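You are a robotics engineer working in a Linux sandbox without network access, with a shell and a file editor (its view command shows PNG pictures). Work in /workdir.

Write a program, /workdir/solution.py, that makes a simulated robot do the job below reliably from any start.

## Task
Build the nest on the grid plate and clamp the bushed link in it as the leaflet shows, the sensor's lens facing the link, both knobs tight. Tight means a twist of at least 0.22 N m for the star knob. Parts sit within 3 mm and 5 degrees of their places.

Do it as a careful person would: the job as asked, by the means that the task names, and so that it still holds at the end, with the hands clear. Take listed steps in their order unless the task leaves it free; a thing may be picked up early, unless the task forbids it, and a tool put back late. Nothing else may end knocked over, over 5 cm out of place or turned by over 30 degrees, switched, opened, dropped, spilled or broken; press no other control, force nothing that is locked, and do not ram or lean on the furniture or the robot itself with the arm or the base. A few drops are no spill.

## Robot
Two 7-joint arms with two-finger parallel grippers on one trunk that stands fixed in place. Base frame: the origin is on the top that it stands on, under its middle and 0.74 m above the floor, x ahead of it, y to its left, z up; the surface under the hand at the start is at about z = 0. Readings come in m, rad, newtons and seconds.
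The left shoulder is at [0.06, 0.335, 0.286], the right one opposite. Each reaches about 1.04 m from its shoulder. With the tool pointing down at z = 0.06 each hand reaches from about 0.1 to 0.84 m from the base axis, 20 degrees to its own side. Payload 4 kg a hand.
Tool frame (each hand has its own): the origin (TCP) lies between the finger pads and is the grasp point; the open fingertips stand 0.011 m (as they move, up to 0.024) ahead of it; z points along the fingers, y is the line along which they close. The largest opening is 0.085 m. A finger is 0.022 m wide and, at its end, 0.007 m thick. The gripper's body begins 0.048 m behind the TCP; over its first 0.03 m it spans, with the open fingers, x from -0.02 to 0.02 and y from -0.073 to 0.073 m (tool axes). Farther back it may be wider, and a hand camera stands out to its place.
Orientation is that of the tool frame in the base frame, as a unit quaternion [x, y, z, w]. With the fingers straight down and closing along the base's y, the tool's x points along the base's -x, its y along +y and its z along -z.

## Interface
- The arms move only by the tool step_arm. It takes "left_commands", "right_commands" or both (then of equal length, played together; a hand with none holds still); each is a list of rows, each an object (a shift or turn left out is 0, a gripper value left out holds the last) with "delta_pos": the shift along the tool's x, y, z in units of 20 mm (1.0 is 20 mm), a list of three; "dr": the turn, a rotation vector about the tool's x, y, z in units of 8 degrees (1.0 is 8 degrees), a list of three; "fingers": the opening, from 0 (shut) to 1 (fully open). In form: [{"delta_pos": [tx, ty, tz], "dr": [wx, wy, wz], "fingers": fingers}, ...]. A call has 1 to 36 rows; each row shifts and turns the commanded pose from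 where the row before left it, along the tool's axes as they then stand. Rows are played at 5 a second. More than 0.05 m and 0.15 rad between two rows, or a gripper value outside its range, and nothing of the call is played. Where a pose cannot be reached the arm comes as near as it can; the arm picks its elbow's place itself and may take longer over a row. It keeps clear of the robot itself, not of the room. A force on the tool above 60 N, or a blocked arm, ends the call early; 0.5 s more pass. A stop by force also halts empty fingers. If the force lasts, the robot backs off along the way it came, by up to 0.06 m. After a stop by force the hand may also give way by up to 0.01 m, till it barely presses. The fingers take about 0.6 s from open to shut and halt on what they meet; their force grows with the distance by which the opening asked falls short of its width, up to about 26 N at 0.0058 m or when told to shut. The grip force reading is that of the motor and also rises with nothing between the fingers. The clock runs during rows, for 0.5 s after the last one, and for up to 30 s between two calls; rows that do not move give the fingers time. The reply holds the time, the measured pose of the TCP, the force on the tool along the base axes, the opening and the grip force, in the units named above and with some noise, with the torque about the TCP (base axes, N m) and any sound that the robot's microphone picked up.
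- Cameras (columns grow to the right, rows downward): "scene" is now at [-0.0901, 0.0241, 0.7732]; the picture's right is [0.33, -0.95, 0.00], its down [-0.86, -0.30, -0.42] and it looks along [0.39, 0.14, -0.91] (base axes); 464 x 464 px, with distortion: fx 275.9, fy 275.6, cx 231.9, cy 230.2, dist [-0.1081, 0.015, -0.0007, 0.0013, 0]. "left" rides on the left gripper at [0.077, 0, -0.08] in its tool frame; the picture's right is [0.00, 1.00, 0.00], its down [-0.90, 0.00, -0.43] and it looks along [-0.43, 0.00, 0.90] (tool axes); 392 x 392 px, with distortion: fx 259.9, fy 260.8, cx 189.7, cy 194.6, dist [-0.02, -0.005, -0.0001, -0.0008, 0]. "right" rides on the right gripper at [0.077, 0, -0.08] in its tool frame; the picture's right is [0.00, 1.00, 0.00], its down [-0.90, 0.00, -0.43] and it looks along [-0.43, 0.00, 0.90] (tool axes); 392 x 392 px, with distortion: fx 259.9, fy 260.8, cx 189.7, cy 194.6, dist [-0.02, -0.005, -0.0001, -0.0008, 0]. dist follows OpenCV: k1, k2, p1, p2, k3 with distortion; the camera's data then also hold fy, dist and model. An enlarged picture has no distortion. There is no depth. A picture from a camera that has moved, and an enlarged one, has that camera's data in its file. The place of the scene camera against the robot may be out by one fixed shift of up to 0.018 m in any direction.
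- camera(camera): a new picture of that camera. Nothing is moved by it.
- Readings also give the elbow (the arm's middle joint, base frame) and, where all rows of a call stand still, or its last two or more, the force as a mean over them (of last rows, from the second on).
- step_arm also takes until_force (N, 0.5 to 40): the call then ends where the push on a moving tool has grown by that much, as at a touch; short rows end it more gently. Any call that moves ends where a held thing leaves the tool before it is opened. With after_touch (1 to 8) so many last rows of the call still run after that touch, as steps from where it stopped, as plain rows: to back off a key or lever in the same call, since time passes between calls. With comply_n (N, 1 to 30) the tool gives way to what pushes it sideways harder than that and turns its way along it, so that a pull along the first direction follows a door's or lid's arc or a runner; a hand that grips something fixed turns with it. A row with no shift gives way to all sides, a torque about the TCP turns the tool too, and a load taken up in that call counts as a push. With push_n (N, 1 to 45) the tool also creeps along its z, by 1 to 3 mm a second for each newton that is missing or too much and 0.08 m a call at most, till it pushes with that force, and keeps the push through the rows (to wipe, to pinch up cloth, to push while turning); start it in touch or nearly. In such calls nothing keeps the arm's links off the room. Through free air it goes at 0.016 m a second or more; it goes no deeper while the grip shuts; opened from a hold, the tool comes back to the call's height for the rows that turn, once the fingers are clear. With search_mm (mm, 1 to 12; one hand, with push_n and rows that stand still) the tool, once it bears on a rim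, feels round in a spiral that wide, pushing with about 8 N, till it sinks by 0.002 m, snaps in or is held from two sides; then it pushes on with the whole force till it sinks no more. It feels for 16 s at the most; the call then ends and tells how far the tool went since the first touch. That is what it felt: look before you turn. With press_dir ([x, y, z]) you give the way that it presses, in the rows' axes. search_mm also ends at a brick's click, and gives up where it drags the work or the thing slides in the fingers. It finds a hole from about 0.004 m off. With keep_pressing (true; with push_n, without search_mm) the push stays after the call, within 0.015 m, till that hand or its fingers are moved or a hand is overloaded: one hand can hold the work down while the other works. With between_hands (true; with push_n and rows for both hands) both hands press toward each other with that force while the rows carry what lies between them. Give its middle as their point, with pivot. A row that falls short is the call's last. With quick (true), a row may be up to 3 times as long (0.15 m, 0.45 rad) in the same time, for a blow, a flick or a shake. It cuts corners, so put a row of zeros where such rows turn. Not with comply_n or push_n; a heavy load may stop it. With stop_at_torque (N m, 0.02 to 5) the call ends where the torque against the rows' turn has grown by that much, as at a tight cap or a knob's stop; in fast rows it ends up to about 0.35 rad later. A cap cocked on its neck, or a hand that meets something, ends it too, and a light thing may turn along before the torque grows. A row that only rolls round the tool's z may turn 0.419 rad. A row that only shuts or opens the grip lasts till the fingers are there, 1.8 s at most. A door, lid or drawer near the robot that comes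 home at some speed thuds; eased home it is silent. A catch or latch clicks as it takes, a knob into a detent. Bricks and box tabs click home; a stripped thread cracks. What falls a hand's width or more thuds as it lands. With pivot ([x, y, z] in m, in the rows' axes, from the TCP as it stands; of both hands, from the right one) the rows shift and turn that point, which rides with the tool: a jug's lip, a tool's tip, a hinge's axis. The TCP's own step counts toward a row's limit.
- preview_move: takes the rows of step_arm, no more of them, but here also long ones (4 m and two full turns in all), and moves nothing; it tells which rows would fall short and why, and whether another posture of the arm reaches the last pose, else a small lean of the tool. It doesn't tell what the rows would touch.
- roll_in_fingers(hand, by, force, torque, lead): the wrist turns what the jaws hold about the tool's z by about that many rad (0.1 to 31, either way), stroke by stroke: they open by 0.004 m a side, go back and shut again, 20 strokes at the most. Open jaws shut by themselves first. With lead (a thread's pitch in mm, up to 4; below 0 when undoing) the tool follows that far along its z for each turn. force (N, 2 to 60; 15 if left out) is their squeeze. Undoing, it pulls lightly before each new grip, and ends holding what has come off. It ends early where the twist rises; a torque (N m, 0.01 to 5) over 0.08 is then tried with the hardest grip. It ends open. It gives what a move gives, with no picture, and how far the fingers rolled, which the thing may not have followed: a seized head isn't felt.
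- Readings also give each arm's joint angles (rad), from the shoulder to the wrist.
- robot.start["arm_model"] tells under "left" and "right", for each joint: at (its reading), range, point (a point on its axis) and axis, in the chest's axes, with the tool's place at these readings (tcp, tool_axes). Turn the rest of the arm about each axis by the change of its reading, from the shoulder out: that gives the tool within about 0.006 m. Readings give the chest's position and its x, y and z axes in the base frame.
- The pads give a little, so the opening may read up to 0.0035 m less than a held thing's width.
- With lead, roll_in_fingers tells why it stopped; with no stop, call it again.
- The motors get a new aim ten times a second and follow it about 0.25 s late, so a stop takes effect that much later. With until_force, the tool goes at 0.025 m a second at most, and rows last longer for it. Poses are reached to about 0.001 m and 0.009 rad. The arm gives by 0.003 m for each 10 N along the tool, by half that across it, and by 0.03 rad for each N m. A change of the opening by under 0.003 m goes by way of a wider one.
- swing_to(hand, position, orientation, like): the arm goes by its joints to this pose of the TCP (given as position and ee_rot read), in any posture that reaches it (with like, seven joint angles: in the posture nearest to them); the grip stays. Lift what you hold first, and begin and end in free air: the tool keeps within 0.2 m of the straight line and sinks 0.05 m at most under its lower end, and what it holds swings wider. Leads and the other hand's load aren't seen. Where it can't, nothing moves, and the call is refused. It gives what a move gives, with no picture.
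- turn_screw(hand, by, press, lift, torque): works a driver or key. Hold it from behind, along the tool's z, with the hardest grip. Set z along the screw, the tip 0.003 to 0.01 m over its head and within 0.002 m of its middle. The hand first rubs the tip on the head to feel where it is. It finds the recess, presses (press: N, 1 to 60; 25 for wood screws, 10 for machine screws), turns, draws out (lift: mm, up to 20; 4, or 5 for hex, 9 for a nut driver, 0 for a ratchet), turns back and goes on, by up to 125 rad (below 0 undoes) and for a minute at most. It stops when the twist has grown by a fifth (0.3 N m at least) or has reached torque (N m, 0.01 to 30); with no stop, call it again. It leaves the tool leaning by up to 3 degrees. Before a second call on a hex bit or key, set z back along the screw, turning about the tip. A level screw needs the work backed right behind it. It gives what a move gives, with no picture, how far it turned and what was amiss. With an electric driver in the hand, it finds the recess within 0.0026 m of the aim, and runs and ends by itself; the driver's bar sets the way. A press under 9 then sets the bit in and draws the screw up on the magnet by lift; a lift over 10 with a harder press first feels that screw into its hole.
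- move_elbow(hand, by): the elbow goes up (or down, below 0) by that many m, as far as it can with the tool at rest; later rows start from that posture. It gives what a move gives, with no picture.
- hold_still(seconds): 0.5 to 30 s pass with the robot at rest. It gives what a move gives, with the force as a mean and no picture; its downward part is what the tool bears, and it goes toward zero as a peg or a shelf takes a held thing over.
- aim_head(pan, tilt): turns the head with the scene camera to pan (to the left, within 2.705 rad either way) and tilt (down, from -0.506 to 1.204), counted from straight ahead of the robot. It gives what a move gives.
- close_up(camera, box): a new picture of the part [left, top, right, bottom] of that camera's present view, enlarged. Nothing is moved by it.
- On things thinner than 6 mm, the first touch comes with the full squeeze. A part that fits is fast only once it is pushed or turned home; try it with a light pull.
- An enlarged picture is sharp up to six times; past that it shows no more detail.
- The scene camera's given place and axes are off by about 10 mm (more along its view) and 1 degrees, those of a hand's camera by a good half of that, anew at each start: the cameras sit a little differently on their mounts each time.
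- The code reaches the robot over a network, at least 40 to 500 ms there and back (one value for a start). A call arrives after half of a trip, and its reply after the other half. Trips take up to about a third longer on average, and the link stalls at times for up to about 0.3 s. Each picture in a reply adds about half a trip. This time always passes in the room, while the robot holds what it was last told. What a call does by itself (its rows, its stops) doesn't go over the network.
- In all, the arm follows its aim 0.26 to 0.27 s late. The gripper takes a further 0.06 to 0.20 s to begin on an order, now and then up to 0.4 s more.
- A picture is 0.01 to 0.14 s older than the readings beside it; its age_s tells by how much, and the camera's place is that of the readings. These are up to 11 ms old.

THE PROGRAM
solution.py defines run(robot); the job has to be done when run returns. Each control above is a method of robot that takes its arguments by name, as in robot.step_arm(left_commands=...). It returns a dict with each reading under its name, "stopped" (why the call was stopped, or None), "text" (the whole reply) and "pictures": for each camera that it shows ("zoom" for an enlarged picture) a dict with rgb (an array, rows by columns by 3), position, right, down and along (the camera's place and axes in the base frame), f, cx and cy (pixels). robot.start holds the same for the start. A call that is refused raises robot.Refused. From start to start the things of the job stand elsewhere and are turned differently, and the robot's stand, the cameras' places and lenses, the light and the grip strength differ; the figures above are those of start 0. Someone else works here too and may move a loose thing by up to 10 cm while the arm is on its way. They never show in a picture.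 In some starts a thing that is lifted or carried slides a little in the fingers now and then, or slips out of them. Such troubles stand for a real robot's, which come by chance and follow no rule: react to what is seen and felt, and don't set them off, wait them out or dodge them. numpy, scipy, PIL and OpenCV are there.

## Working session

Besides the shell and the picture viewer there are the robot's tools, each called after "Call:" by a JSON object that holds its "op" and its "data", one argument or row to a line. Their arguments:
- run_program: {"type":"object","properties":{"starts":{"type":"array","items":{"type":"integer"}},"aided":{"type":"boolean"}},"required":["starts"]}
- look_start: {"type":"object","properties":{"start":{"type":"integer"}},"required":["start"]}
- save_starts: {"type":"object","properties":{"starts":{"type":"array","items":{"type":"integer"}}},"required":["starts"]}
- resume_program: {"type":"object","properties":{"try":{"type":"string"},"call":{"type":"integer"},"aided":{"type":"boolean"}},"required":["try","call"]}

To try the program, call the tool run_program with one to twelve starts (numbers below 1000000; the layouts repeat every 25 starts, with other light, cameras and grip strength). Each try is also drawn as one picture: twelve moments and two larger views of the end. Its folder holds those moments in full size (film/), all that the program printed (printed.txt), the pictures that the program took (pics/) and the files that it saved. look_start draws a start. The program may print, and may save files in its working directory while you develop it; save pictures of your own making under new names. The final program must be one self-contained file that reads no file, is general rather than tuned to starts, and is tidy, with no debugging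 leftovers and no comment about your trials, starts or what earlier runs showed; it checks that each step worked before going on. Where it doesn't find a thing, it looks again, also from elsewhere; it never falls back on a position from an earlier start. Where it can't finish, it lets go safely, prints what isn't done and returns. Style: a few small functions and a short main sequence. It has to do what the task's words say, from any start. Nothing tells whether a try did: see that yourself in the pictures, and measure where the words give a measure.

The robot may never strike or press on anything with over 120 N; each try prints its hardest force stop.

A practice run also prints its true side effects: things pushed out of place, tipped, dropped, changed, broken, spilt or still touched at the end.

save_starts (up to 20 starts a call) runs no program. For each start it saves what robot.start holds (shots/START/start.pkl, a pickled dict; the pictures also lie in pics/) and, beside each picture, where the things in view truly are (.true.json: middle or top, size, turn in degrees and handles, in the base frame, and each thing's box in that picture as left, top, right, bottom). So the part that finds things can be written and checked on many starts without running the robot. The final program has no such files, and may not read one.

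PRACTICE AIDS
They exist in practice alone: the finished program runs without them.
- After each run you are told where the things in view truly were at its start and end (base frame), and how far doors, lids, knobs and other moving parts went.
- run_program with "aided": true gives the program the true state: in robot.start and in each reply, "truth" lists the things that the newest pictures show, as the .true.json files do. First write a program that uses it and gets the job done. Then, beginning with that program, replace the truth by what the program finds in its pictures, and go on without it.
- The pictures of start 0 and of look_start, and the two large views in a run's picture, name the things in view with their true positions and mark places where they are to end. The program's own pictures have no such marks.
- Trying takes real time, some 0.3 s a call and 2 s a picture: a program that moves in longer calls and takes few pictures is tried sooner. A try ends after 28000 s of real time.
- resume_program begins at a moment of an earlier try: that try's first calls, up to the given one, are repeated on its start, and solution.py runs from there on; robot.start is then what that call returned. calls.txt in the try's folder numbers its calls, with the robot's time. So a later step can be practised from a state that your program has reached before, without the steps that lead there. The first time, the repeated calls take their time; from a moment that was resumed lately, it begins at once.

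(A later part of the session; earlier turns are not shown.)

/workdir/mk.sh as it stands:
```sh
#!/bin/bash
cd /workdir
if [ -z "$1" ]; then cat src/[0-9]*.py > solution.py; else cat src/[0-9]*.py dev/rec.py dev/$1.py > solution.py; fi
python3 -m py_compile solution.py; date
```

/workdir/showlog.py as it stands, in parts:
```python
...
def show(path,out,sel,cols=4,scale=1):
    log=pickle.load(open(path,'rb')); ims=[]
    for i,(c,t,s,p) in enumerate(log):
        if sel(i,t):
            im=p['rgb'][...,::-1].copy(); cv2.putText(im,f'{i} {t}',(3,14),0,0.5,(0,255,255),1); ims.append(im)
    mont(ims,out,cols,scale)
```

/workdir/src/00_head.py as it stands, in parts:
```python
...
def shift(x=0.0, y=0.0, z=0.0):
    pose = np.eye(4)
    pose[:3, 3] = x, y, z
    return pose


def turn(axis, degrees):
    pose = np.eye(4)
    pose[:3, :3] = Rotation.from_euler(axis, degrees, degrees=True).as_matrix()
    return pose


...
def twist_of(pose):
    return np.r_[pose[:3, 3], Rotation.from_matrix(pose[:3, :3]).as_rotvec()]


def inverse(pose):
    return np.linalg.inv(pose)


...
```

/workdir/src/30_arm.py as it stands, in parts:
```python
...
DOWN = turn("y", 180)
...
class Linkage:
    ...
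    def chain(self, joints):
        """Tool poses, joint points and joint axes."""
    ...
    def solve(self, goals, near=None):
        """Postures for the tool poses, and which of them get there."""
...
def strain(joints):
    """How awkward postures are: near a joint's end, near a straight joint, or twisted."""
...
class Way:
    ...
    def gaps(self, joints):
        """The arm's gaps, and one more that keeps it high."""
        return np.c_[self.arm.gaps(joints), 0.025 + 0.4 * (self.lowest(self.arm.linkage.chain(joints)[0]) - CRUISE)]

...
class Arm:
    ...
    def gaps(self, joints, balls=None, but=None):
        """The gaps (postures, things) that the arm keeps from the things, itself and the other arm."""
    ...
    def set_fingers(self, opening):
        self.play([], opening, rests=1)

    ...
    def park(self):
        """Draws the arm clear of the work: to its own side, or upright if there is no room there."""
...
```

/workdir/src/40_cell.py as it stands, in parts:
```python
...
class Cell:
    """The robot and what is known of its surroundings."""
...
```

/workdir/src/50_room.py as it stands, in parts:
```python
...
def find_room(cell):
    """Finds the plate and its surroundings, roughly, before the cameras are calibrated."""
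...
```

Call:
{"op": "run_program", "data": {
  "starts": [20,21,22,23,24,28]
}}

```text
start 20: the program ran to its end; ended at 1172 s after 406 calls; force stops 0; side effects: none; picture: runs/017_start20/film.png
truly, at the start (base frame, m): rest pad middle [0.478, 0.336, 0.019], turned 130.0 degrees; rest pad middle [0.153, 0.312, 0.019], turned 10.0 degrees; rest pad middle [0.502, 0.467, 0.019], turned 146.0 degrees; locating pin middle [0.517, 0.555, 0.03], turned -131.0 degrees; locating pin middle [0.177, 0.255, 0.03], turned 153.0 degrees; heel post middle [0.52, 0.602, 0.027], turned 54.0 degrees; heel post middle [0.471, 0.243, 0.027], turned 103.0 degrees; alloy link middle [0.181, -0.161, 0.017], turned -22.0 degrees; clamp strap middle [0.403, -0.088, 0.006], turned -4.0 degrees; thick washer middle [0.43, 0.579, 0.011], turned -64.0 degrees; clamp strap middle [0.548, -0.146, 0.006], turned -172.0 degrees; thick washer middle [0.457, 0.525, 0.011], turned -64.0 degrees; star knob middle [0.476, 0.006, 0.011], turned -172.0 degrees; star knob middle [0.466, -0.127, 0.011], turned 175.0 degrees; washer stand middle [0.443, 0.552, 0.006], turned -64.0 degrees; blue parts board middle [0.325, 0.495, 0.011], turned -90.0 degrees
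truly, at the end (base frame, m): rest pad middle [0.305, 0.15, 0.037], turned 116.0 degrees; part sensor middle [0.355, 0.3, 0.048], turned -90.0 degrees; heel post middle [0.405, 0.15, 0.045], turned -6.0 degrees; heel post middle [0.405, 0.25, 0.045], turned 89.0 degrees; alloy link middle [0.286, 0.199, 0.073], turned -90.0 degrees; orange bush middle [0.306, 0.199, 0.081], turned 84.0 degrees; clamp strap middle [0.354, 0.25, 0.078], turned -90.0 degrees; thick washer middle [0.356, 0.15, 0.087], turned -78.0 degrees; clamp strap middle [0.354, 0.15, 0.078], turned -90.0 degrees; star knob middle [0.355, 0.25, 0.101], turned -166.0 degrees; star knob middle [0.355, 0.15, 0.101], turned -161.0 degrees; blue parts board middle [0.325, 0.495, 0.011], turned -90.0 degrees; type block middle [0.335, -0.85, 0.01], turned -90.0 degrees; washer stand middle [0.443, 0.552, 0.006], turned -64.0 degrees
1166 The nest is built and both knobs are tight.
t 1171.7 real 1597 calls 406

start 21: the program ran to its end; ended at 1311 s after 500 calls; force stops 0; side effects: none; picture: runs/017_start21/film.png
truly, at the start (base frame, m): rest pad middle [0.618, 0.501, 0.019], turned 161.0 degrees; rest pad middle [0.441, 0.379, 0.019], turned 142.0 degrees; rest pad middle [0.39, 0.644, 0.019], turned 33.0 degrees; part sensor middle [0.308, 0.319, 0.03], turned -94.0 degrees; locating pin middle [0.208, 0.376, 0.03], turned -66.0 degrees; locating pin middle [0.346, 0.593, 0.03], turned -70.0 degrees; heel post middle [0.121, 0.221, 0.027], turned 82.0 degrees; heel post middle [0.132, 0.338, 0.027], turned -69.0 degrees; alloy link middle [0.219, -0.15, 0.017], turned -66.0 degrees; orange bush middle [0.49, 0.249, 0.018], turned 161.0 degrees; clamp strap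 middle [0.475, -0.168, 0.006], turned 172.0 degrees; thick washer middle [0.502, 0.524, 0.011], turned -96.0 degrees; clamp strap middle [0.384, -0.115, 0.006], turned -13.0 degrees; thick washer middle [0.496, 0.464, 0.011], turned -96.0 degrees; star knob middle [0.415, -0.342, 0.011], turned 60.0 degrees; star knob middle [0.39, -0.281, 0.011], turned -86.0 degrees
truly, at the end (base frame, m): part sensor middle [0.355, 0.25, 0.048], turned -90.0 degrees; locating pin middle [0.305, 0.05, 0.048], turned 110.0 degrees; alloy link middle [0.285, 0.15, 0.073], turned -90.0 degrees; orange bush middle [0.305, 0.149, 0.081], turned 146.0 degrees; clamp strap middle [0.355, 0.2, 0.078], turned -90.0 degrees; thick washer middle [0.355, 0.1, 0.087], turned 173.0 degrees; clamp strap middle [0.355, 0.1, 0.078], turned 90.0 degrees; star knob middle [0.355, 0.1, 0.101], turned 89.0 degrees; star knob middle [0.355, 0.2, 0.101], turned -55.0 degrees; blue parts board middle [0.325, 0.445, 0.011], turned -90.0 degrees; type block middle [0.335, -0.9, 0.01], turned -90.0 degrees
374 Another go at the post: the fingers did not close on the post
398 Another go at the post: swing_to was refused: it found no way there; nothing moved
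398 Another go at the post: swing_to was refused: it found no way there; nothing moved
436 Another go at the post: swing_to was refused: it found no way there; nothing moved
454 Another go at the post: swing_to was refused: it found no way there; nothing moved
479 Another go at the post: swing_to was refused: it found no way there; nothing moved
492 Another go at the post: swing_to was refused: it found no way there; nothing moved
518 Another go at the post: swing_to was refused: it found no way there; nothing moved
542 Another go at the post: swing_to was refused: it found no way there; nothing moved
571 Another go at the post: swing_to was refused: it found no way there; nothing moved
584 Another go at the post: swing_to was refused: it found no way there; nothing moved
1301 The nest is built and both knobs are tight.
t 1310.8 real 1829 calls 500

start 22: the program ran to its end; ended at 1585 s after 545 calls; force stops 0; side effects: none; picture: runs/017_start22/film.png
truly, at the start (base frame, m): rest pad middle [0.409, 0.729, 0.019], turned -62.0 degrees; rest pad middle [0.386, 0.464, 0.019], turned -20.0 degrees; rest pad middle [0.439, 0.574, 0.019], turned 19.0 degrees; part sensor middle [0.426, 0.228, 0.03], turned 3.0 degrees; locating pin middle [0.253, 0.717, 0.03], turned 77.0 degrees; locating pin middle [0.146, 0.673, 0.03], turned -140.0 degrees; heel post middle [0.444, 0.306, 0.027], turned -4.0 degrees; alloy link middle [0.153, -0.074, 0.017], turned -86.0 degrees; orange bush middle [0.46, 0.716, 0.018], turned 178.0 degrees; clamp strap middle [0.337, -0.035, 0.006], turned 14.0 degrees; thick washer middle [0.372, 0.657, 0.011], turned -91.0 degrees; clamp strap middle [0.52, -0.016, 0.006], turned 97.0 degrees; thick washer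 middle [0.371, 0.597, 0.011], turned -91.0 degrees; star knob middle [0.416, 0.061, 0.011], turned -137.0 degrees; star knob middle [0.411, -0.074, 0.011], turned -71.0 degrees; washer stand middle [0.372, 0.627, 0.006], turned -91.0 degrees
truly, at the end (base frame, m): part sensor middle [0.305, 0.35, 0.048], turned -90.0 degrees; locating pin middle [0.255, 0.15, 0.048], turned -124.0 degrees; alloy link middle [0.236, 0.25, 0.073], turned -90.0 degrees; orange bush middle [0.256, 0.25, 0.081], turned 74.0 degrees; clamp strap middle [0.305, 0.3, 0.078], turned 90.0 degrees; clamp strap middle [0.304, 0.199, 0.078], turned 90.0 degrees; thick washer middle [0.305, 0.199, 0.087], turned -111.0 degrees; star knob middle [0.305, 0.3, 0.101], turned -148.0 degrees; star knob middle [0.305, 0.2, 0.101], turned -119.0 degrees; figure seven punch middle [0.259, -0.72, 0.03], turned -90.0 degrees; blue parts board middle [0.275, 0.545, 0.011], turned -90.0 degrees; figure one punch middle [0.311, -0.72, 0.03], turned -90.0 degrees; figure two punch middle [0.311, -0.76, 0.03], turned -90.0 degrees; type block middle [0.285, -0.8, 0.01], turned -90.0 degrees; washer stand middle [0.372, 0.627, 0.006], turned -91.0 degrees
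383 Another go at the pin: the pin slipped out of the fingers
385 Trying another viewpoint: the left arm was held up: stopped (left hand): the held thing left the tool; the commanded pose is now the measured one
388 The post is no longer where it was.
922 Another go at the bush: the bush sits askew
1574 The nest is built and both knobs are tight.
t 1584.9 real 2377 calls 545

start 23: the program ran to its end; ended at 1790 s after 559 calls; force stops 0; side effects: none; picture: runs/017_start23/film.png
truly, at the start (base frame, m): rest pad middle [0.476, 0.579, 0.019], turned -14.0 degrees; rest pad middle [0.533, 0.555, 0.019], turned -105.0 degrees; rest pad middle [0.244, 0.725, 0.019], turned -80.0 degrees; locating pin middle [0.421, 0.295, 0.03], turned -55.0 degrees; locating pin middle [0.093, 0.213, 0.03], turned 82.0 degrees; heel post middle [0.213, 0.412, 0.027], turned -132.0 degrees; alloy link middle [0.25, -0.166, 0.017], turned -74.0 degrees; orange bush middle [0.177, 0.762, 0.018], turned 97.0 degrees; clamp strap middle [0.43, -0.037, 0.006], turned 171.0 degrees; thick washer middle [0.379, 0.607, 0.011], turned -79.0 degrees; clamp strap middle [0.354, -0.019, 0.006], turned 2.0 degrees; thick washer middle [0.39, 0.548, 0.011], turned -79.0 degrees; star knob middle [0.241, 0.034, 0.011], turned 75.0 degrees; star knob middle [0.522, -0.144, 0.011], turned 115.0 degrees; washer stand middle [0.385, 0.578, 0.006], turned -79.0 degrees; blue parts board middle [0.276, 0.553, 0.011], turned -90.0 degrees
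truly, at the end (base frame, m): part sensor middle [0.305, 0.35, 0.048], turned -90.0 degrees; locating pin middle [0.255, 0.35, 0.048], turned 66.0 degrees; heel post middle [0.354, 0.201, 0.045], turned -103.0 degrees; alloy link middle [0.235, 0.25, 0.073], turned -90.0 degrees; orange bush middle [0.254, 0.251, 0.081], turned 82.0 degrees; clamp strap middle [0.305, 0.3, 0.078], turned -90.0 degrees; thick washer middle [0.305, 0.2, 0.087], turned -112.0 degrees; clamp strap middle [0.305, 0.201, 0.078], turned 90.0 degrees; star knob middle [0.305, 0.2, 0.101], turned 28.0 degrees; star knob middle [0.305, 0.3, 0.101], turned 105.0 degrees; figure seven punch middle [0.259, -0.72, 0.03], turned -90.0 degrees; blue parts board middle [0.276, 0.553, 0.011], turned -90.0 degrees; figure one punch middle [0.311, -0.72, 0.03], turned -90.0 degrees; type block middle [0.285, -0.8, 0.01], turned -90.0 degrees; washer stand middle [0.385, 0.578, 0.006], turned -79.0 degrees
424 Another go at the pad: the pad needs another grip
774 Another go at the sensor: the sensor slipped out of the fingers
777 Trying another viewpoint: the left arm was held up: stopped (left hand): the held thing left the tool; the commanded pose is now the measured one
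840 Another go at the sensor: the sensor slipped out of the fingers
1772 The nest is built and both knobs are tight.
t 1790.3 real 2476 calls 559

start 24: the program ran to its end; ended at 1355 s after 460 calls; force stops 0; side effects: none; picture: runs/017_start24/film.png
truly, at the start (base frame, m): rest pad middle [0.415, 0.352, 0.019], turned 50.0 degrees; rest pad middle [0.305, 0.556, 0.019], turned 119.0 degrees; rest pad middle [0.15, 0.238, 0.019], turned 20.0 degrees; part sensor middle [0.268, 0.494, 0.038], turned 112.0 degrees; locating pin middle [0.317, 0.36, 0.03], turned -7.0 degrees; locating pin middle [0.449, 0.49, 0.03], turned -150.0 degrees; heel post middle [0.126, 0.116, 0.027], turned -108.0 degrees; heel post middle [0.484, 0.429, 0.027], turned -107.0 degrees; alloy link middle [0.211, -0.16, 0.017], turned -82.0 degrees; orange bush middle [0.426, 0.195, 0.018], turned -60.0 degrees; clamp strap middle [0.328, -0.112, 0.006], turned -174.0 degrees; thick washer middle [0.392, 0.48, 0.011], turned -113.0 degrees; clamp strap middle [0.387, -0.118, 0.006], turned -1.0 degrees; thick washer middle [0.368, 0.425, 0.011], turned -113.0 degrees; star knob middle [0.338, -0.264, 0.011], turned -143.0 degrees; star knob middle [0.455, -0.221, 0.011], turned 117.0 degrees
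truly, at the end (base frame, m): rest pad middle [0.255, 0.1, 0.037], turned 5.0 degrees; rest pad middle [0.205, 0.15, 0.037], turned 83.0 degrees; part sensor middle [0.305, 0.25, 0.048], turned -90.0 degrees; locating pin middle [0.256, 0.05, 0.048], turned 135.0 degrees; alloy link middle [0.236, 0.15, 0.073], turned -90.0 degrees; orange bush middle [0.255, 0.15, 0.081], turned -59.0 degrees; clamp strap middle [0.304, 0.1, 0.078], turned 90.0 degrees; clamp strap middle [0.306, 0.201, 0.078], turned 90.0 degrees; thick washer middle [0.305, 0.1, 0.087], turned 67.0 degrees; star knob middle [0.305, 0.2, 0.101], turned 152.0 degrees; star knob middle [0.305, 0.1, 0.101], turned 91.0 degrees; blue parts board middle [0.204, 0.468, 0.011], turned -91.0 degrees; washer stand middle [0.38, 0.452, 0.006], turned -113.0 degrees
617 Another go at the link: the link slipped out of the fingers
1344 The nest is built and both knobs are tight.
t 1354.5 real 1978 calls 460

start 28: the program ran to its end; ended at 1170 s after 417 calls; force stops 0; side effects: none; picture: runs/017_start28/film.png
truly, at the start (base frame, m): rest pad middle [0.403, 0.641, 0.019], turned -32.0 degrees; rest pad middle [0.455, 0.397, 0.019], turned 150.0 degrees; rest pad middle [0.385, 0.371, 0.019], turned -156.0 degrees; locating pin middle [0.512, 0.522, 0.03], turned -46.0 degrees; locating pin middle [0.355, 0.653, 0.012], turned 4.0 degrees; heel post middle [0.475, 0.666, 0.027], turned 45.0 degrees; alloy link middle [0.191, -0.027, 0.017], turned -72.0 degrees; orange bush middle [0.463, 0.173, 0.018], turned -148.0 degrees; clamp strap middle [0.379, -0.104, 0.006], turned -176.0 degrees; thick washer middle [0.46, 0.532, 0.011], turned -94.0 degrees; clamp strap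 middle [0.596, -0.145, 0.006], turned -72.0 degrees; thick washer middle [0.456, 0.472, 0.011], turned -94.0 degrees; star knob middle [0.438, -0.097, 0.011], turned -120.0 degrees; star knob middle [0.45, -0.206, 0.011], turned 121.0 degrees; washer stand middle [0.458, 0.502, 0.006], turned -94.0 degrees; blue parts board middle [0.325, 0.495, 0.011], turned -90.0 degrees
truly, at the end (base frame, m): part sensor middle [0.355, 0.3, 0.048], turned -90.0 degrees; locating pin middle [0.305, 0.1, 0.048], turned -106.0 degrees; locating pin middle [0.305, 0.3, 0.048], turned 57.0 degrees; alloy link middle [0.285, 0.2, 0.073], turned -90.0 degrees; orange bush middle [0.305, 0.2, 0.081], turned -178.0 degrees; clamp strap middle [0.356, 0.25, 0.078], turned -90.0 degrees; clamp strap middle [0.354, 0.15, 0.078], turned -90.0 degrees; thick washer middle [0.355, 0.15, 0.087], turned -114.0 degrees; star knob middle [0.355, 0.25, 0.101], turned 156.0 degrees; star knob middle [0.355, 0.15, 0.101], turned 166.0 degrees; blue parts board middle [0.325, 0.495, 0.011], turned -90.0 degrees; type block middle [0.335, -0.85, 0.01], turned -90.0 degrees; washer stand middle [0.458, 0.502, 0.006], turned -94.0 degrees
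1163 The nest is built and both knobs are tight.
t 1170.3 real 1768 calls 417
```

```bash
cd /workdir; cat > /tmp/show.sh <<'E'
show(){ awk -v a=$2 -v b=$3 '$2>=a && $2<=b' /workdir/runs/$1/debug.txt | cut -c1-${4:-220}; }
E
. /tmp/show.sh; show 017_start21 345 640 | grep -v "suspects\|study .* \[\] "| head -170
```

```text
  532   355  69       #191 swing_to {} [140.4 157.3 711.4] F [-0.6, 0.5, -0.1] open 29.7 None
  537   360  69       #192 swing_to {} [260.  262.3 409.5] F [-0.8, 0.1, 0.6] open 29.7 None
  542   366  69       #193 swing_to {} [331.1 217.1 117.9] F [-0.4, 0.2, -0.7] open 29.7 None
  544   368  69       #194 swing_to {} [138.4 338.2 103.6] F [0.0, -1.0, -0.7] open 29.7 None
  544   368  69   travel right [0.139 0.338 0.104] off 0.6 dt 26.0 
  544   368  69 > sight  right post[132.1 337.8  27. ] l0 h0
  547   368  71     refit 0.56 post[131.5 337.8  27. ] l0 h0 d [-0.5 -0.   0. ] dh 0.0
  548   368  72     refit 0.56 post[131.6 337.8  27. ] l0 h0 d [-0.5 -0.   0. ] dh 0.0
  549   370  72       #198 step_arm {} [139.2 338.2 102.7] F [0.0, 0.0, -0.6] open 29.7 None
  551   371  72       #199 step_arm {'until_force': 5} [138.9 337.9  86.7] F [0.6, -0.1, -0.1] open 29.7 None
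  551   372  72       #200 step_arm {} [138.8 337.8  86.5] F [-0.5, 0.5, -0.4] open 29.7 None
  553   374  72       #201 step_arm {} [138.9 337.7 119.1] F [0.3, -0.3, -0.7] open 29.7 None
  553   374  72 NOTE Another go at the post: the fingers did not close on the post
  553   374  72 > search 
  557   377  72   travel right [0.197 0.29  0.206] off 0.2 dt 2.8 dq 0.01
  563   378  74 study right [post[132.3 337.7  27. ] l0 h0] []
  563   378  74 > next_plan  post  1
  565   378  74 < next_plan plan post[132.3 337.7  27. ] l0 h0 left cost 5.1 hold 0.4 slant 40 w20 open 30
  565   378  74 > take  plan post[132.3 337.7  27. ] l0 h0 left cost 5.1 hold 0.4 slant 40 w20 open 30
  569   384  74       #206 swing_to {} [499.   22.9 224.7] F [-0.2, -0.2, 0.2] open 85.1 None
  571   387  74       #207 swing_to {} [ 543.3 -331.6  233.1] F [-0.1, -0.5, 0.3] open 85.1 None
  574   389  74       #208 swing_to {} [ 364.6 -581.8  233.3] F [0.5, -0.7, 0.1] open 85.1 None
  576   392  74       #209 swing_to {} [ 113.8 -627.3  222.6] F [0.4, 0.1, 0.2] open 85.1 None
  577   393  74       #210 step_arm {} [114.1 627.3 222.5] F [-0.9, 0.0, -0.5] open 29.5 None
  580   396  74       #211 swing_to {} [202.2 472.9 134.9] F [-0.1, -0.6, -0.3] open 29.5 None
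  582   397  74       #213 swing_to {} [187.3 394.6 111.5] F [0.2, -0.2, -0.4] open 29.5 None
  584   398  74       #215 swing_to {} [166.9 363.6 105.4] F [0.7, 0.5, -0.1] open 29.5 None
  584   398  74 NOTE Another go at the post: swing_to was refused: it found no way there; nothing moved
  584   398  74 > next_plan  post  2
  591   398  74 < next_plan plan post[132.3 337.7  27. ] l0 h0 left cost 8.7 hold 0.4 slant 40 w20 open 30
  591   398  74 > take  plan post[132.3 337.7  27. ] l0 h0 left cost 8.7 hold 0.4 slant 40 w20 open 30
  595   398  74 NOTE Another go at the post: swing_to was refused: it found no way there; nothing moved
  595   398  74 > next_plan  post  3
  602   398  74 < next_plan plan post[132.3 337.7  27. ] l0 h0 right cost 9.3 hold 0.3 slant 30 w20 open 30
  602   398  74 > take  plan post[132.3 337.7  27. ] l0 h0 right cost 9.3 hold 0.3 slant 30 w20 open 30
  609   413  74       #218 swing_to {} [166.6 363.5 120.7] F [-0.1, -0.6, 0.2] open 29.5 None
  610   415  74       #219 swing_to {} [198.7 493.1 152.8] F [0.6, 0.7, -0.5] open 29.5 None
  613   417  74       #220 swing_to {} [113.6 627.3 223.4] F [-0.1, 0.3, 0.7] open 29.5 None
  614   418  74       #221 step_arm {} [ 113.8 -627.8  222.7] F [0.7, 0.6, -0.8] open 30.3 None
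  619   422  74       #222 swing_to {} [ 336.6 -526.   285.7] F [0.5, -0.5, 0.0] open 30.3 None
  622   425  74       #223 swing_to {} [ 404.3 -323.8  367.5] F [0.3, -0.4, 0.7] open 30.3 None
  626   430  74       #224 swing_to {} [457.9  62.8 315.1] F [0.0, 0.8, 0.8] open 30.3 None
  628   433  74       #226 swing_to {} [331.3 244.5 219.9] F [0.9, -0.3, 0.0] open 30.3 None
  630   434  74       #228 swing_to {} [239.5 304.2 163.5] F [-0.4, -0.1, 0.0] open 30.3 None
  632   436  74       #230 swing_to {} [189.5 322.9 133.7] F [-0.2, -0.1, -0.1] open 30.3 None
  632   436  74 NOTE Another go at the post: swing_to was refused: it found no way there; nothing moved
  632   436  74 > next_plan  post  4
  641   436  74 < next_plan plan post[132.3 337.7  27. ] l0 h0 right cost 10.7 hold 1.7 slant 50 w20 open 30
  641   436  74 > take  plan post[132.3 337.7  27. ] l0 h0 right cost 10.7 hold 1.7 slant 50 w20 open 30
  653   450  74       #233 swing_to {} [164.  328.2 113.5] F [0.4, 0.3, -0.2] open 30.3 None
  656   454  74       #235 swing_to {} [153.6 331.1 107.2] F [0.8, -0.5, -1.3] open 30.3 None
  657   454  74 NOTE Another go at the post: swing_to was refused: it found no way there; nothing moved
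  657   454  74 > next_plan  post  5
  669   454  74 < next_plan plan post[132.3 337.7  27. ] l0 h0 left cost 12.1 hold 0.4 slant 40 w20 open 30
  669   454  74 > take  plan post[132.3 337.7  27. ] l0 h0 left cost 12.1 hold 0.4 slant 40 w20 open 30
  678   466  74       #239 swing_to {} [487.7  83.  147.6] F [-0.5, -0.3, 0.1] open 30.3 None
  681   468  74       #240 swing_to {} [ 564.6 -289.3  184.3] F [0.1, 0.6, 0.2] open 30.3 None
  683   470  74       #241 swing_to {} [ 387.2 -571.5  212.1] F [-0.3, 0.2, 0.9] open 30.3 None
  686   473  74       #242 swing_to {} [ 113.7 -627.9  222.3] F [0.1, -0.9, 0.6] open 30.3 None
  688   476  74       #243 swing_to {} [218.5 453.4 134.9] F [-1.0, 0.5, -0.7] open 29.5 None
  690   478  74       #245 swing_to {} [194.1 375.2 111.6] F [-0.6, -0.6, -0.2] open 29.5 None
  692   479  74       #247 swing_to {} [169.2 349.9 105.2] F [0.7, 0.8, 0.6] open 29.5 None
  692   479  74 NOTE Another go at the post: swing_to was refused: it found no way there; nothing moved
  692   479  74 > next_plan  post  6
  703   479  74 < next_plan plan post[132.3 337.7  27. ] l0 h0 left cost 13.7 hold 3.1 slant 40 w20 open 30
  703   479  74 > take  plan post[132.3 337.7  27. ] l0 h0 left cost 13.7 hold 3.1 slant 40 w20 open 30
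  711   491  74       #250 swing_to {} [151.3 351.7 103.3] F [-0.7, 0.0, -1.0] open 29.5 None
  713   492  74       #252 swing_to {} [145.9 350.4 102.7] F [-0.6, -0.3, 0.0] open 29.5 None
  713   492  74 NOTE Another go at the post: swing_to was refused: it found no way there; nothing moved
  713   492  74 > next_plan  post  7
  721   492  74 < next_plan plan post[132.3 337.7  27. ] l0 h0 right cost 14.2 hold 1.8 slant 30 w20 open 30
  721   492  74 > take  plan post[132.3 337.7  27. ] l0 h0 right cost 14.2 hold 1.8 slant 30 w20 open 30
  729   503  74       #254 swing_to {} [114.2 627.8 222.9] F [0.8, 0.5, 0.3] open 29.5 None
  734   508  74       #255 swing_to {} [ 432.7 -586.2  301. ] F [-0.2, 1.1, -0.1] open 30.3 None
  737   512  74       #256 swing_to {} [ 653.7 -313.5  443. ] F [-0.6, -0.7, 0.4] open 30.3 None
  740   515  74       #257 swing_to {} [542.1 105.9 279.4] F [0.0, -1.1, 0.4] open 30.3 None
  741   516  74       #259 swing_to {} [366.1 258.4 191.8] F [-0.3, 0.1, 0.2] open 30.3 None
  743   518  74       #261 swing_to {} [258.5 306.9 146. ] F [-0.8, -0.6, -0.7] open 30.3 None
  743   518  74 NOTE Another go at the post: swing_to was refused: it found no way there; nothing moved
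  743   518  74 > next_plan  post  8
  753   518  74 < next_plan plan post[132.3 337.7  27. ] l0 h0 right cost 15.9 hold 2.0 slant 50 w20 open 30
  753   518  74 > take  plan post[132.3 337.7  27. ] l0 h0 right cost 15.9 hold 2.0 slant 50 w20 open 30
  765   534  74       #264 swing_to {} [199.  326.9 117.9] F [0.8, 0.3, 0.0] open 30.3 None
  768   537  74       #266 swing_to {} [170.9 332.6 106.4] F [-0.5, -0.8, 0.3] open 30.3 None
  770   539  74       #268 swing_to {} [158.  333.4 101. ] F [-0.4, 0.1, 0.1] open 30.3 None
  772   541  74       #270 swing_to {} [151.2 334.2  99.2] F [0.4, -0.1, -0.5] open 30.3 None
  773   542  74       #272 swing_to {} [148.2 334.3  97.8] F [-0.2, -0.1, -0.1] open 30.3 None
  773   542  74 NOTE Another go at the post: swing_to was refused: it found no way there; nothing moved
  773   542  74 > next_plan  post  9
  784   542  74 < next_plan plan post[132.3 337.7  27. ] l0 h0 left cost 16.8 hold 3.1 slant 40 w20 open 30
  784   542  74 > take  plan post[132.3 337.7  27. ] l0 h0 left cost 16.8 hold 3.1 slant 40 w20 open 30
  795   556  74       #274 swing_to {} [ 393.8 -128.5  179.9] F [0.5, -0.1, 0.1] open 30.3 None
  798   559  74       #275 swing_to {} [ 377.3 -468.5  199.9] F [-0.4, 0.4, 0.0] open 30.3 None
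  800   563  74       #276 swing_to {} [ 113.6 -627.8  222.6] F [0.3, -0.1, 0.5] open 30.3 None
  804   566  74       #277 swing_to {} [227.8 441.7 135.1] F [-0.3, 0.3, -0.7] open 29.5 None
  806   568  74       #279 swing_to {} [199.3 362.8 111.9] F [-0.7, -0.3, -0.5] open 29.5 None
  807   570  74       #281 swing_to {} [173.8 339.7 105.6] F [-0.1, 0.0, 0.2] open 29.5 None
  808   571  74       #283 swing_to {} [159.1 333.5 104. ] F [0.1, -0.4, 0.7] open 29.5 None
  809   571  74 NOTE Another go at the post: swing_to was refused: it found no way there; nothing moved
  809   571  74 > next_plan  post  10
  819   571  74 < next_plan plan post[132.3 337.7  27. ] l0 h0 left cost 18.3 hold 1.9 slant 40 w20 open 30
  819   571  74 > take  plan post[132.3 337.7  27. ] l0 h0 left cost 18.3 hold 1.9 slant 40 w20 open 30
  827   582  74       #286 swing_to {} [146.4 340.4  98.4] F [0.3, 0.2, -0.1] open 29.5 None
  828   584  74       #288 swing_to {} [143.9 342.4  96.1] F [-0.2, -0.7, -0.4] open 29.5 None
  829   584  74 NOTE Another go at the post: swing_to was refused: it found no way there; nothing moved
  829   584  74 > next_plan  post  11
  839   584  74 < next_plan plan post[132.3 337.7  27. ] l0 h0 right cost 18.9 hold 0.3 slant 30 w20 open 30
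  839   584  74 > take  plan post[132.3 337.7  27. ] l0 h0 right cost 18.9 hold 0.3 slant 30 w20 open 30
  847   596  74       #290 swing_to {} [202.8 476.1 132.1] F [-0.8, -0.1, -0.3] open 29.5 None
  849   598  74       #291 swing_to {} [113.4 628.1 222.7] F [-1.0, 0.6, -0.5] open 29.5 None
  853   602  74       #292 swing_to {} [ 418.  -510.5  264.3] F [-0.6, 0.3, 0.7] open 30.3 None
  856   605  74       #293 swing_to {} [496.1 -85.9 326.3] F [0.3, 0.1, 0.9] open 30.3 None
  860   610  74       #294 swing_to {} [395.5 172.2 223. ] F [-0.1, -0.4, 0.5] open 30.3 None
  864   614  74       #295 swing_to {} [139.  337.7 103.7] F [-0.3, 0.3, 0.2] open 30.3 None
  864   614  74   travel right [0.139 0.338 0.104] off 0.3 dt 16.5 
  864   614  74 > sight  right post[132.3 337.7  27. ] l0 h0
  866   614  76     refit 0.55 post[132.1 338.   27. ] l0 h0 d [-0.2  0.3  0. ] dh 0.0
  867   614  77     refit 0.55 post[132.4 337.9  27. ] l0 h0 d [0.1 0.2 0. ] dh 0.0
  869   616  77       #299 step_arm {} [138.7 337.7  83.9] F [-0.3, 0.6, 1.1] open 30.3 None
  871   619  77       #300 step_arm {'until_force': 5} [139.1 337.7  53.4] F [-0.2, 0.0, -1.1] open 30.3 None
  872   620  77       #301 step_arm {} [139.5 338.2  54.1] F [-1.3, 0.1, 2.1] open 19.6 None
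  875   622  77       #302 step_arm {} [139.8 337.6 103.7] F [-0.1, -0.1, -1.1] open 19.6 None
  875   622  77 > see_grip right
  876   622  78     inhand 0.64 [ 0.1 -0.   0.3] [-0.2 -0.6  0.4]
  876   622  78     inhand 0.66 [0.1 0.  0.3] [-0.2 -1.1  0.1]
  876   622  78 < see_grip False
  876   622  78 > bring right 
  885   630  78   travel right [0.411 0.197 0.111] off 0.8 dt 8.1 
  885   630  78 > see_grip right
  887   630  79     inhand 0.72 [ 0.1 -0.   0.2] [-0.  -0.1  0.1]
  887   630  79     inhand 0.84 [ 0.1 -0.   0.2] [-0.2 -1.4  0.1]
  887   630  79 < see_grip False
  887   630  79 < bring [, True]
  887   630  79 > press_home right 
  889   632  79       #307 step_arm {} [411.3 195.9  90.5] F [0.2, 0.9, -1.6] open 19.6 None
  893   635  79       #308 step_arm {'until_force': 6} [410.9 196.5  72.1] F [0.4, -0.1, 0.5] open 19.6 None
  893   635  79 < press_home True
  893   635  79 > settle  right 
  897   638  80 > misfit  post[404.7 200.   45. ] l0 h-30  []
  897   638  80     refit 0.81 post[404.7 200.1  44.6] l0 h-30 d [-0.1  0.  -0.5] dh 0.0
  897   638  80 NOTE A post is in its place.
  897   638  80 > next_plan  sensor  0
  901   638  80 < next_plan plan sensor[308.  319.3  29.8] l0 h-95 left cost 3.8 hold 0.3 slant 30 w22 open 32
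  901   638  80 > take  plan sensor[308.  319.3  29.8] l0 h-95 left cost 3.8 hold 0.3 slant 30 w22 open 32
```

```bash
cd /workdir; sed -n '190,220p' runs/017_start21/calls.txt | cut -c1-300; python3 - <<'E'
import pickle
s=pickle.load(open('/workdir/shots/0/start.pkl','rb')); print(s['arm_model']['left'].keys()); print(s['arm_model']['left']['point'])
E
```

```text
190 342.3 s close_up
191 354.8 s swing_to
192 360.4 s swing_to
193 366.1 s swing_to
194 368.2 s swing_to
195 368.3 s camera
196 368.6 s close_up
197 368.7 s close_up
198 369.7 s step_arm
199 371.3 s step_arm
200 372.1 s step_arm
201 374.4 s step_arm
202 377.2 s swing_to
203 378.4 s step_arm
204 378.5 s camera
205 379.8 s close_up
206 384.3 s swing_to
207 386.8 s swing_to
208 389.2 s swing_to
209 391.7 s swing_to
210 393.1 s step_arm
211 395.6 s swing_to
212 397.2 s swing_to
213 398.5 s swing_to
214 412.8 s swing_to
215 414.8 s swing_to
216 417.1 s swing_to
217 418.2 s step_arm
218 422.3 s swing_to
219 425.1 s swing_to
220 429.9 s swing_to
dict_keys(['at', 'range', 'point', 'axis', 'slides', 'tcp', 'tool_axes'])
[[0.06, 0.33, -0.1283], [0.0605, 0.3354, 0.0], [0.1025, 0.3381, 0.2063], [0.1465, 0.3287, 0.4119], [0.3392, 0.4077, 0.4014], [0.4359, 0.4507, 0.3965], [0.436, 0.4506, 0.229]]
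```

```bash
cd /workdir; cat > dev/x10.py <<'E'

def rows_for(a, poses):
    steps = [twist_of(inverse(p) @ q) for p, q in zip([a] + poses, poses)]
    return [{"delta_pos": (s[:3] / 0.02).round(6).tolist(), "dr": (s[3:] / np.radians(8)).round(6).tolist(), "fingers": 0.35} for s in steps]
def run(robot):
    cell = Cell(robot); rng = np.random.default_rng(1); out = []
    for arm in cell.arms:
        out.append(dict(side=arm.side))
    for n in range(4):
        arm = cell.arms[n % 2]
        sh = np.array([0.06, 0.335, 0.06]); d = np.array([1., 0, 0])
        R = turn("z", 180) @ DOWN @ turn("y", -30 if n < 2 else 0)
        poses = [shift(*(sh + d * r)) @ R for r in np.arange(0.26, 0.03, -0.008)]
        try:
            r = robot.preview_move(**{arm.side + "_commands": rows_for(arm.pose, poses)})
            print(arm.side, {k: v for k, v in r.items() if k != 'pictures'})
        except robot.Refused as e: print('refused', e)
E
./mk.sh x10
```

```text
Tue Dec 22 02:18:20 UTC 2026
```

Call:
{"op": "run_program", "data": {
  "starts": [0],
  "aided": true
}}

```text
start 0: the program ran to its end; ended at 1 s after 4 calls; force stops 0; side effects: none; picture: runs/018_start0/film.png
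truly, at the start (base frame, m): rest pad middle [0.247, 0.39, 0.019], turned 144.0 degrees; part sensor middle [0.612, 0.585, 0.03], turned -53.0 degrees; locating pin middle [0.561, 0.433, 0.03], turned 92.0 degrees; heel post middle [0.355, 0.356, 0.027], turned -50.0 degrees; heel post middle [0.482, 0.148, 0.027], turned 15.0 degrees; alloy link middle [0.185, -0.186, 0.017], turned -103.0 degrees; orange bush middle [0.325, 0.672, 0.018], turned -85.0 degrees; clamp strap middle [0.541, -0.169, 0.006], turned 42.0 degrees; thick washer middle [0.484, 0.515, 0.011], turned -107.0 degrees; clamp strap middle [0.315, -0.244, 0.006], turned 13.0 degrees; thick washer middle [0.467, 0.457, 0.011], turned -107.0 degrees; star knob middle [0.183, 0.156, 0.011], turned 83.0 degrees; star knob middle [0.416, -0.264, 0.011], turned -97.0 degrees; leaflet middle [0.619, 0.175, 0.133], turned -93.0 degrees; washer stand middle [0.476, 0.486, 0.006], turned -107.0 degrees; blue parts board middle [0.325, 0.495, 0.011], turned -90.0 degrees
truly, at the end (base frame, m): rest pad middle [0.247, 0.39, 0.019], turned 144.0 degrees; part sensor middle [0.612, 0.585, 0.03], turned -53.0 degrees; locating pin middle [0.561, 0.433, 0.03], turned 92.0 degrees; heel post middle [0.355, 0.356, 0.027], turned -50.0 degrees; heel post middle [0.482, 0.148, 0.027], turned 15.0 degrees; alloy link middle [0.185, -0.186, 0.017], turned -103.0 degrees; orange bush middle [0.325, 0.672, 0.018], turned -85.0 degrees; clamp strap middle [0.541, -0.169, 0.006], turned 42.0 degrees; thick washer middle [0.484, 0.515, 0.011], turned -107.0 degrees; clamp strap middle [0.315, -0.244, 0.006], turned 13.0 degrees; thick washer middle [0.467, 0.457, 0.011], turned -107.0 degrees; star knob middle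 [0.183, 0.156, 0.011], turned 83.0 degrees; star knob middle [0.416, -0.264, 0.011], turned -97.0 degrees; leaflet middle [0.619, 0.175, 0.133], turned -93.0 degrees; washer stand middle [0.476, 0.486, 0.006], turned -107.0 degrees; blue parts board middle [0.325, 0.495, 0.011], turned -90.0 degrees
, 5, 6, 7, 8, 9, 10, 11, 12, 13, 14, 15, 16, 17, 18, 19, 20, 21, 22, 23, 24, 25, 26, 27, 28, 29 (row 1: joint 7 at its end (1 is at the shoulder); short by 0.214 m and 1.658 rad; no clear posture reaches the last pose from here)', 'truth': [{'name': 'rest pad', 'centre': [0.247, 0.39, 0.019], 'size': [0.024, 0.024, 0.038], 'yaw': 144.0, 'tilt': 0, 'foot_top_z': [0.0, 0.038]}, {'name': 'part sensor', 'centre': [0.612, 0.585, 0.03], 'size': [0.022, 0.022, 0.06], 'yaw': -53.0, 'tilt': 0, 'foot_top_z': [0.0, 0.06]}, {'name': 'locating pin', 'centre': [0.561, 0.433, 0.03], 'size': [0.024, 0.024, 0.06], 'yaw': 92.0, 'tilt': 0, 'foot_top_z': [0.0, 0.06]}, {'name': 'heel post', 'centre': [0.355, 0.356, 0.027], 'size': [0.02, 0.02, 0.054], 'yaw': -50.0, 'tilt': 0, 'foot_top_z': [0.0, 0.054]}, {'name': 'heel post', 'centre': [0.482, 0.148, 0.027], 'size': [0.02, 0.02, 0.054], 'yaw': 15.0, 'tilt': 0, 'foot_top_z': [0.0, 0.054]}, {'name': 'alloy link', 'centre': [0.185, -0.186, 0.017], 'size': [0.234, 0.088, 0.034], 'yaw': -103.0, 'tilt': 0, 'foot_top_z': [0.0, 0.034]}, {'name': 'orange bush', 'centre': [0.325, 0.672, 0.018], 'size': [0.036, 0.036, 0.035], 'yaw': -85.0, 'tilt': 0, 'foot_top_z': [0.0, 0.035]}, {'name': 'clamp strap', 'centre': [0.541, -0.169, 0.006], 'size': [0.024, 0.124, 0.012], 'yaw': 42.0, 'tilt': 0, 'foot_top_z': [0.0, 0.012]}, {'name': 'thick washer', 'centre': [0.484, 0.515, 0.011], 'size': [0.026, 0.026, 0.006], 'yaw': -107.0, 'tilt': 0, 'foot_top_z': [0.008, 0.014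]}, {'name': 'clamp strap', 'centre': [0.315, -0.244, 0.006], 'size': [0.024, 0.124, 0.012], 'yaw': 13.0, 'tilt': 0, 'foot_top_z': [0.0, 0.012]}, {'name': 'thick washer', 'centre': [0.467, 0.457, 0.011], 'size': [0.026, 0.026, 0.006], 'yaw': -107.0, 'tilt': 0, 'foot_top_z': [0.008, 0.014]}, {'name': 'star knob', 'centre': [0.183, 0.156, 0.011], 'size': [0.036, 0.036, 0.022], 'yaw': 83.0, 'tilt': 0, 'foot_top_z': [0.0, 0.022]}, {'name': 'star knob', 'centre': [0.416, -0.264, 0.011], 'size': [0.036, 0.036, 0.022], 'yaw': -97.0, 'tilt': 0, 'foot_top_z': [0.0, 0.022]}, {'name': 'leaflet', 'centre': [0.619, 0.175, 0.133], 'size': [0.42, 0.193, 0.265], 'yaw': -93.0, 'tilt': 0, 'foot_top_z': [0.0, 0.265]}, {'name': 'washer stand', 'centre': [0.476, 0.486, 0.006], 'size': [0.1, 0.032, 0.012], 'yaw': -107.0, 'tilt': 0, 'foot_top_z': [0.0, 0.012]}, {'name': 'blue parts board', 'centre': [0.325, 0.495, 0.011], 'size': [0.216, 0.112, 0.022], 'yaw': -90.0, 'tilt': 0, 'foot_top_z': [0.0, 0.022]}]}
```

```bash
cd /workdir; cat > dev/x10.py <<'E'

def rows_for(a, poses, op):
    steps = [twist_of(inverse(p) @ q) for p, q in zip([a] + poses, poses)]
    return [{"delta_pos": (s[:3] / 0.02).round(6).tolist(), "dr": (s[3:] / np.radians(8)).round(6).tolist(), "fingers": op} for s in steps]
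def run(robot):
    cell = Cell(robot); rng = np.random.default_rng(1); out = []
    find_room(cell)
    for arm in cell.arms: arm.park(); arm.set_fingers(0.034)
    while len(out) < 360:
        arm = cell.arms[rng.integers(2)]
        c = np.array([(0.06, 0.335), (0.06, 0.335), (0.06, -0.335), (0, 0)][rng.integers(4)])
        a = rng.uniform(-2.0, 2.0); d = np.array([np.cos(a), np.sin(a), 0]); z = rng.uniform(0.03, 0.12)
        tilt = rng.uniform(-50, 50)
        R = turn("z", rng.uniform(0, 360)) @ DOWN @ turn("y", tilt)
        poses = np.array([shift(*(np.r_[c, z] + d * r)) @ R for r in np.arange(0.22, 0.045, -0.006)])[:29]
        J, ok = arm.linkage.solve(poses[:1])
        if not ok[0] or strain(J)[0] > 3: continue
        Js = [J[0]]
        for p in poses[1:]:
            j, k = arm.linkage.solve(p, Js[-1]); Js.append(j[0] if k[0] else Js[-1] * np.nan)
            if not k[0]: break
        Js = np.array(Js); good = np.isfinite(Js).all(1); Js = Js[good]
        g = arm.gaps(Js)
        idx = [1, 2, 3, 4, -2, -1]
        if g[0, idx].min() < 0.025 or g[:, idx].min() > 0.005: continue
        lead = list(arm.linkage.chain(np.linspace(arm.joints, J[0], 7)[1:-1])[0])
        try:
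            r = robot.preview_move(**{arm.side + "_commands": rows_for(arm.pose, lead + list(poses), 0.4)})
        except robot.Refused as e: print('refused', e); continue
        out.append(dict(side=arm.side, c=c, poses=poses, Js=Js, text=r['text'], lead=len(lead)))
    _pk.dump(dict(out=out, start=robot.start, rd=cell.readings), open('probe.pkl', 'wb'))
E
./mk.sh x10
```

```text
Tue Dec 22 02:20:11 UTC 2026
```

Call:
{"op": "run_program", "data": {
  "starts": [0],
  "aided": true
}}

```text
start 0: the program ran to its end; ended at 186 s after 368 calls; force stops 0; side effects: none; picture: runs/019_start0/film.png
truly, at the start (base frame, m): rest pad middle [0.247, 0.39, 0.019], turned 144.0 degrees; part sensor middle [0.612, 0.585, 0.03], turned -53.0 degrees; locating pin middle [0.561, 0.433, 0.03], turned 92.0 degrees; heel post middle [0.355, 0.356, 0.027], turned -50.0 degrees; heel post middle [0.482, 0.148, 0.027], turned 15.0 degrees; alloy link middle [0.185, -0.186, 0.017], turned -103.0 degrees; orange bush middle [0.325, 0.672, 0.018], turned -85.0 degrees; clamp strap middle [0.541, -0.169, 0.006], turned 42.0 degrees; thick washer middle [0.484, 0.515, 0.011], turned -107.0 degrees; clamp strap middle [0.315, -0.244, 0.006], turned 13.0 degrees; thick washer middle [0.467, 0.457, 0.011], turned -107.0 degrees; star knob middle [0.183, 0.156, 0.011], turned 83.0 degrees; star knob middle [0.416, -0.264, 0.011], turned -97.0 degrees; leaflet middle [0.619, 0.175, 0.133], turned -93.0 degrees; washer stand middle [0.476, 0.486, 0.006], turned -107.0 degrees; blue parts board middle [0.325, 0.495, 0.011], turned -90.0 degrees
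truly, at the end (base frame, m): rest pad middle [0.148, 0.374, 0.019], turned -78.0 degrees; rest pad middle [0.247, 0.39, 0.019], turned 144.0 degrees; rest pad middle [0.23, 0.643, 0.019], turned -127.0 degrees; part sensor middle [0.612, 0.585, 0.03], turned -53.0 degrees; locating pin middle [0.561, 0.433, 0.03], turned 92.0 degrees; heel post middle [0.355, 0.356, 0.027], turned -50.0 degrees; heel post middle [0.482, 0.148, 0.027], turned 15.0 degrees; alloy link middle [0.185, -0.186, 0.017], turned -103.0 degrees; orange bush middle [0.325, 0.672, 0.018], turned -85.0 degrees; clamp strap middle [0.541, -0.169, 0.006], turned 42.0 degrees; thick washer middle [0.484, 0.515, 0.011], turned -107.0 degrees; clamp strap middle [0.315, -0.244, 0.006], turned 13.0 degrees; thick washer middle [0.467, 0.457, 0.011], turned -107.0 degrees; star knob middle [0.183, 0.156, 0.011], turned 83.0 degrees; star knob middle [0.416, -0.264, 0.011], turned -97.0 degrees; blue parts board middle [0.325, 0.495, 0.011], turned -90.0 degrees
```

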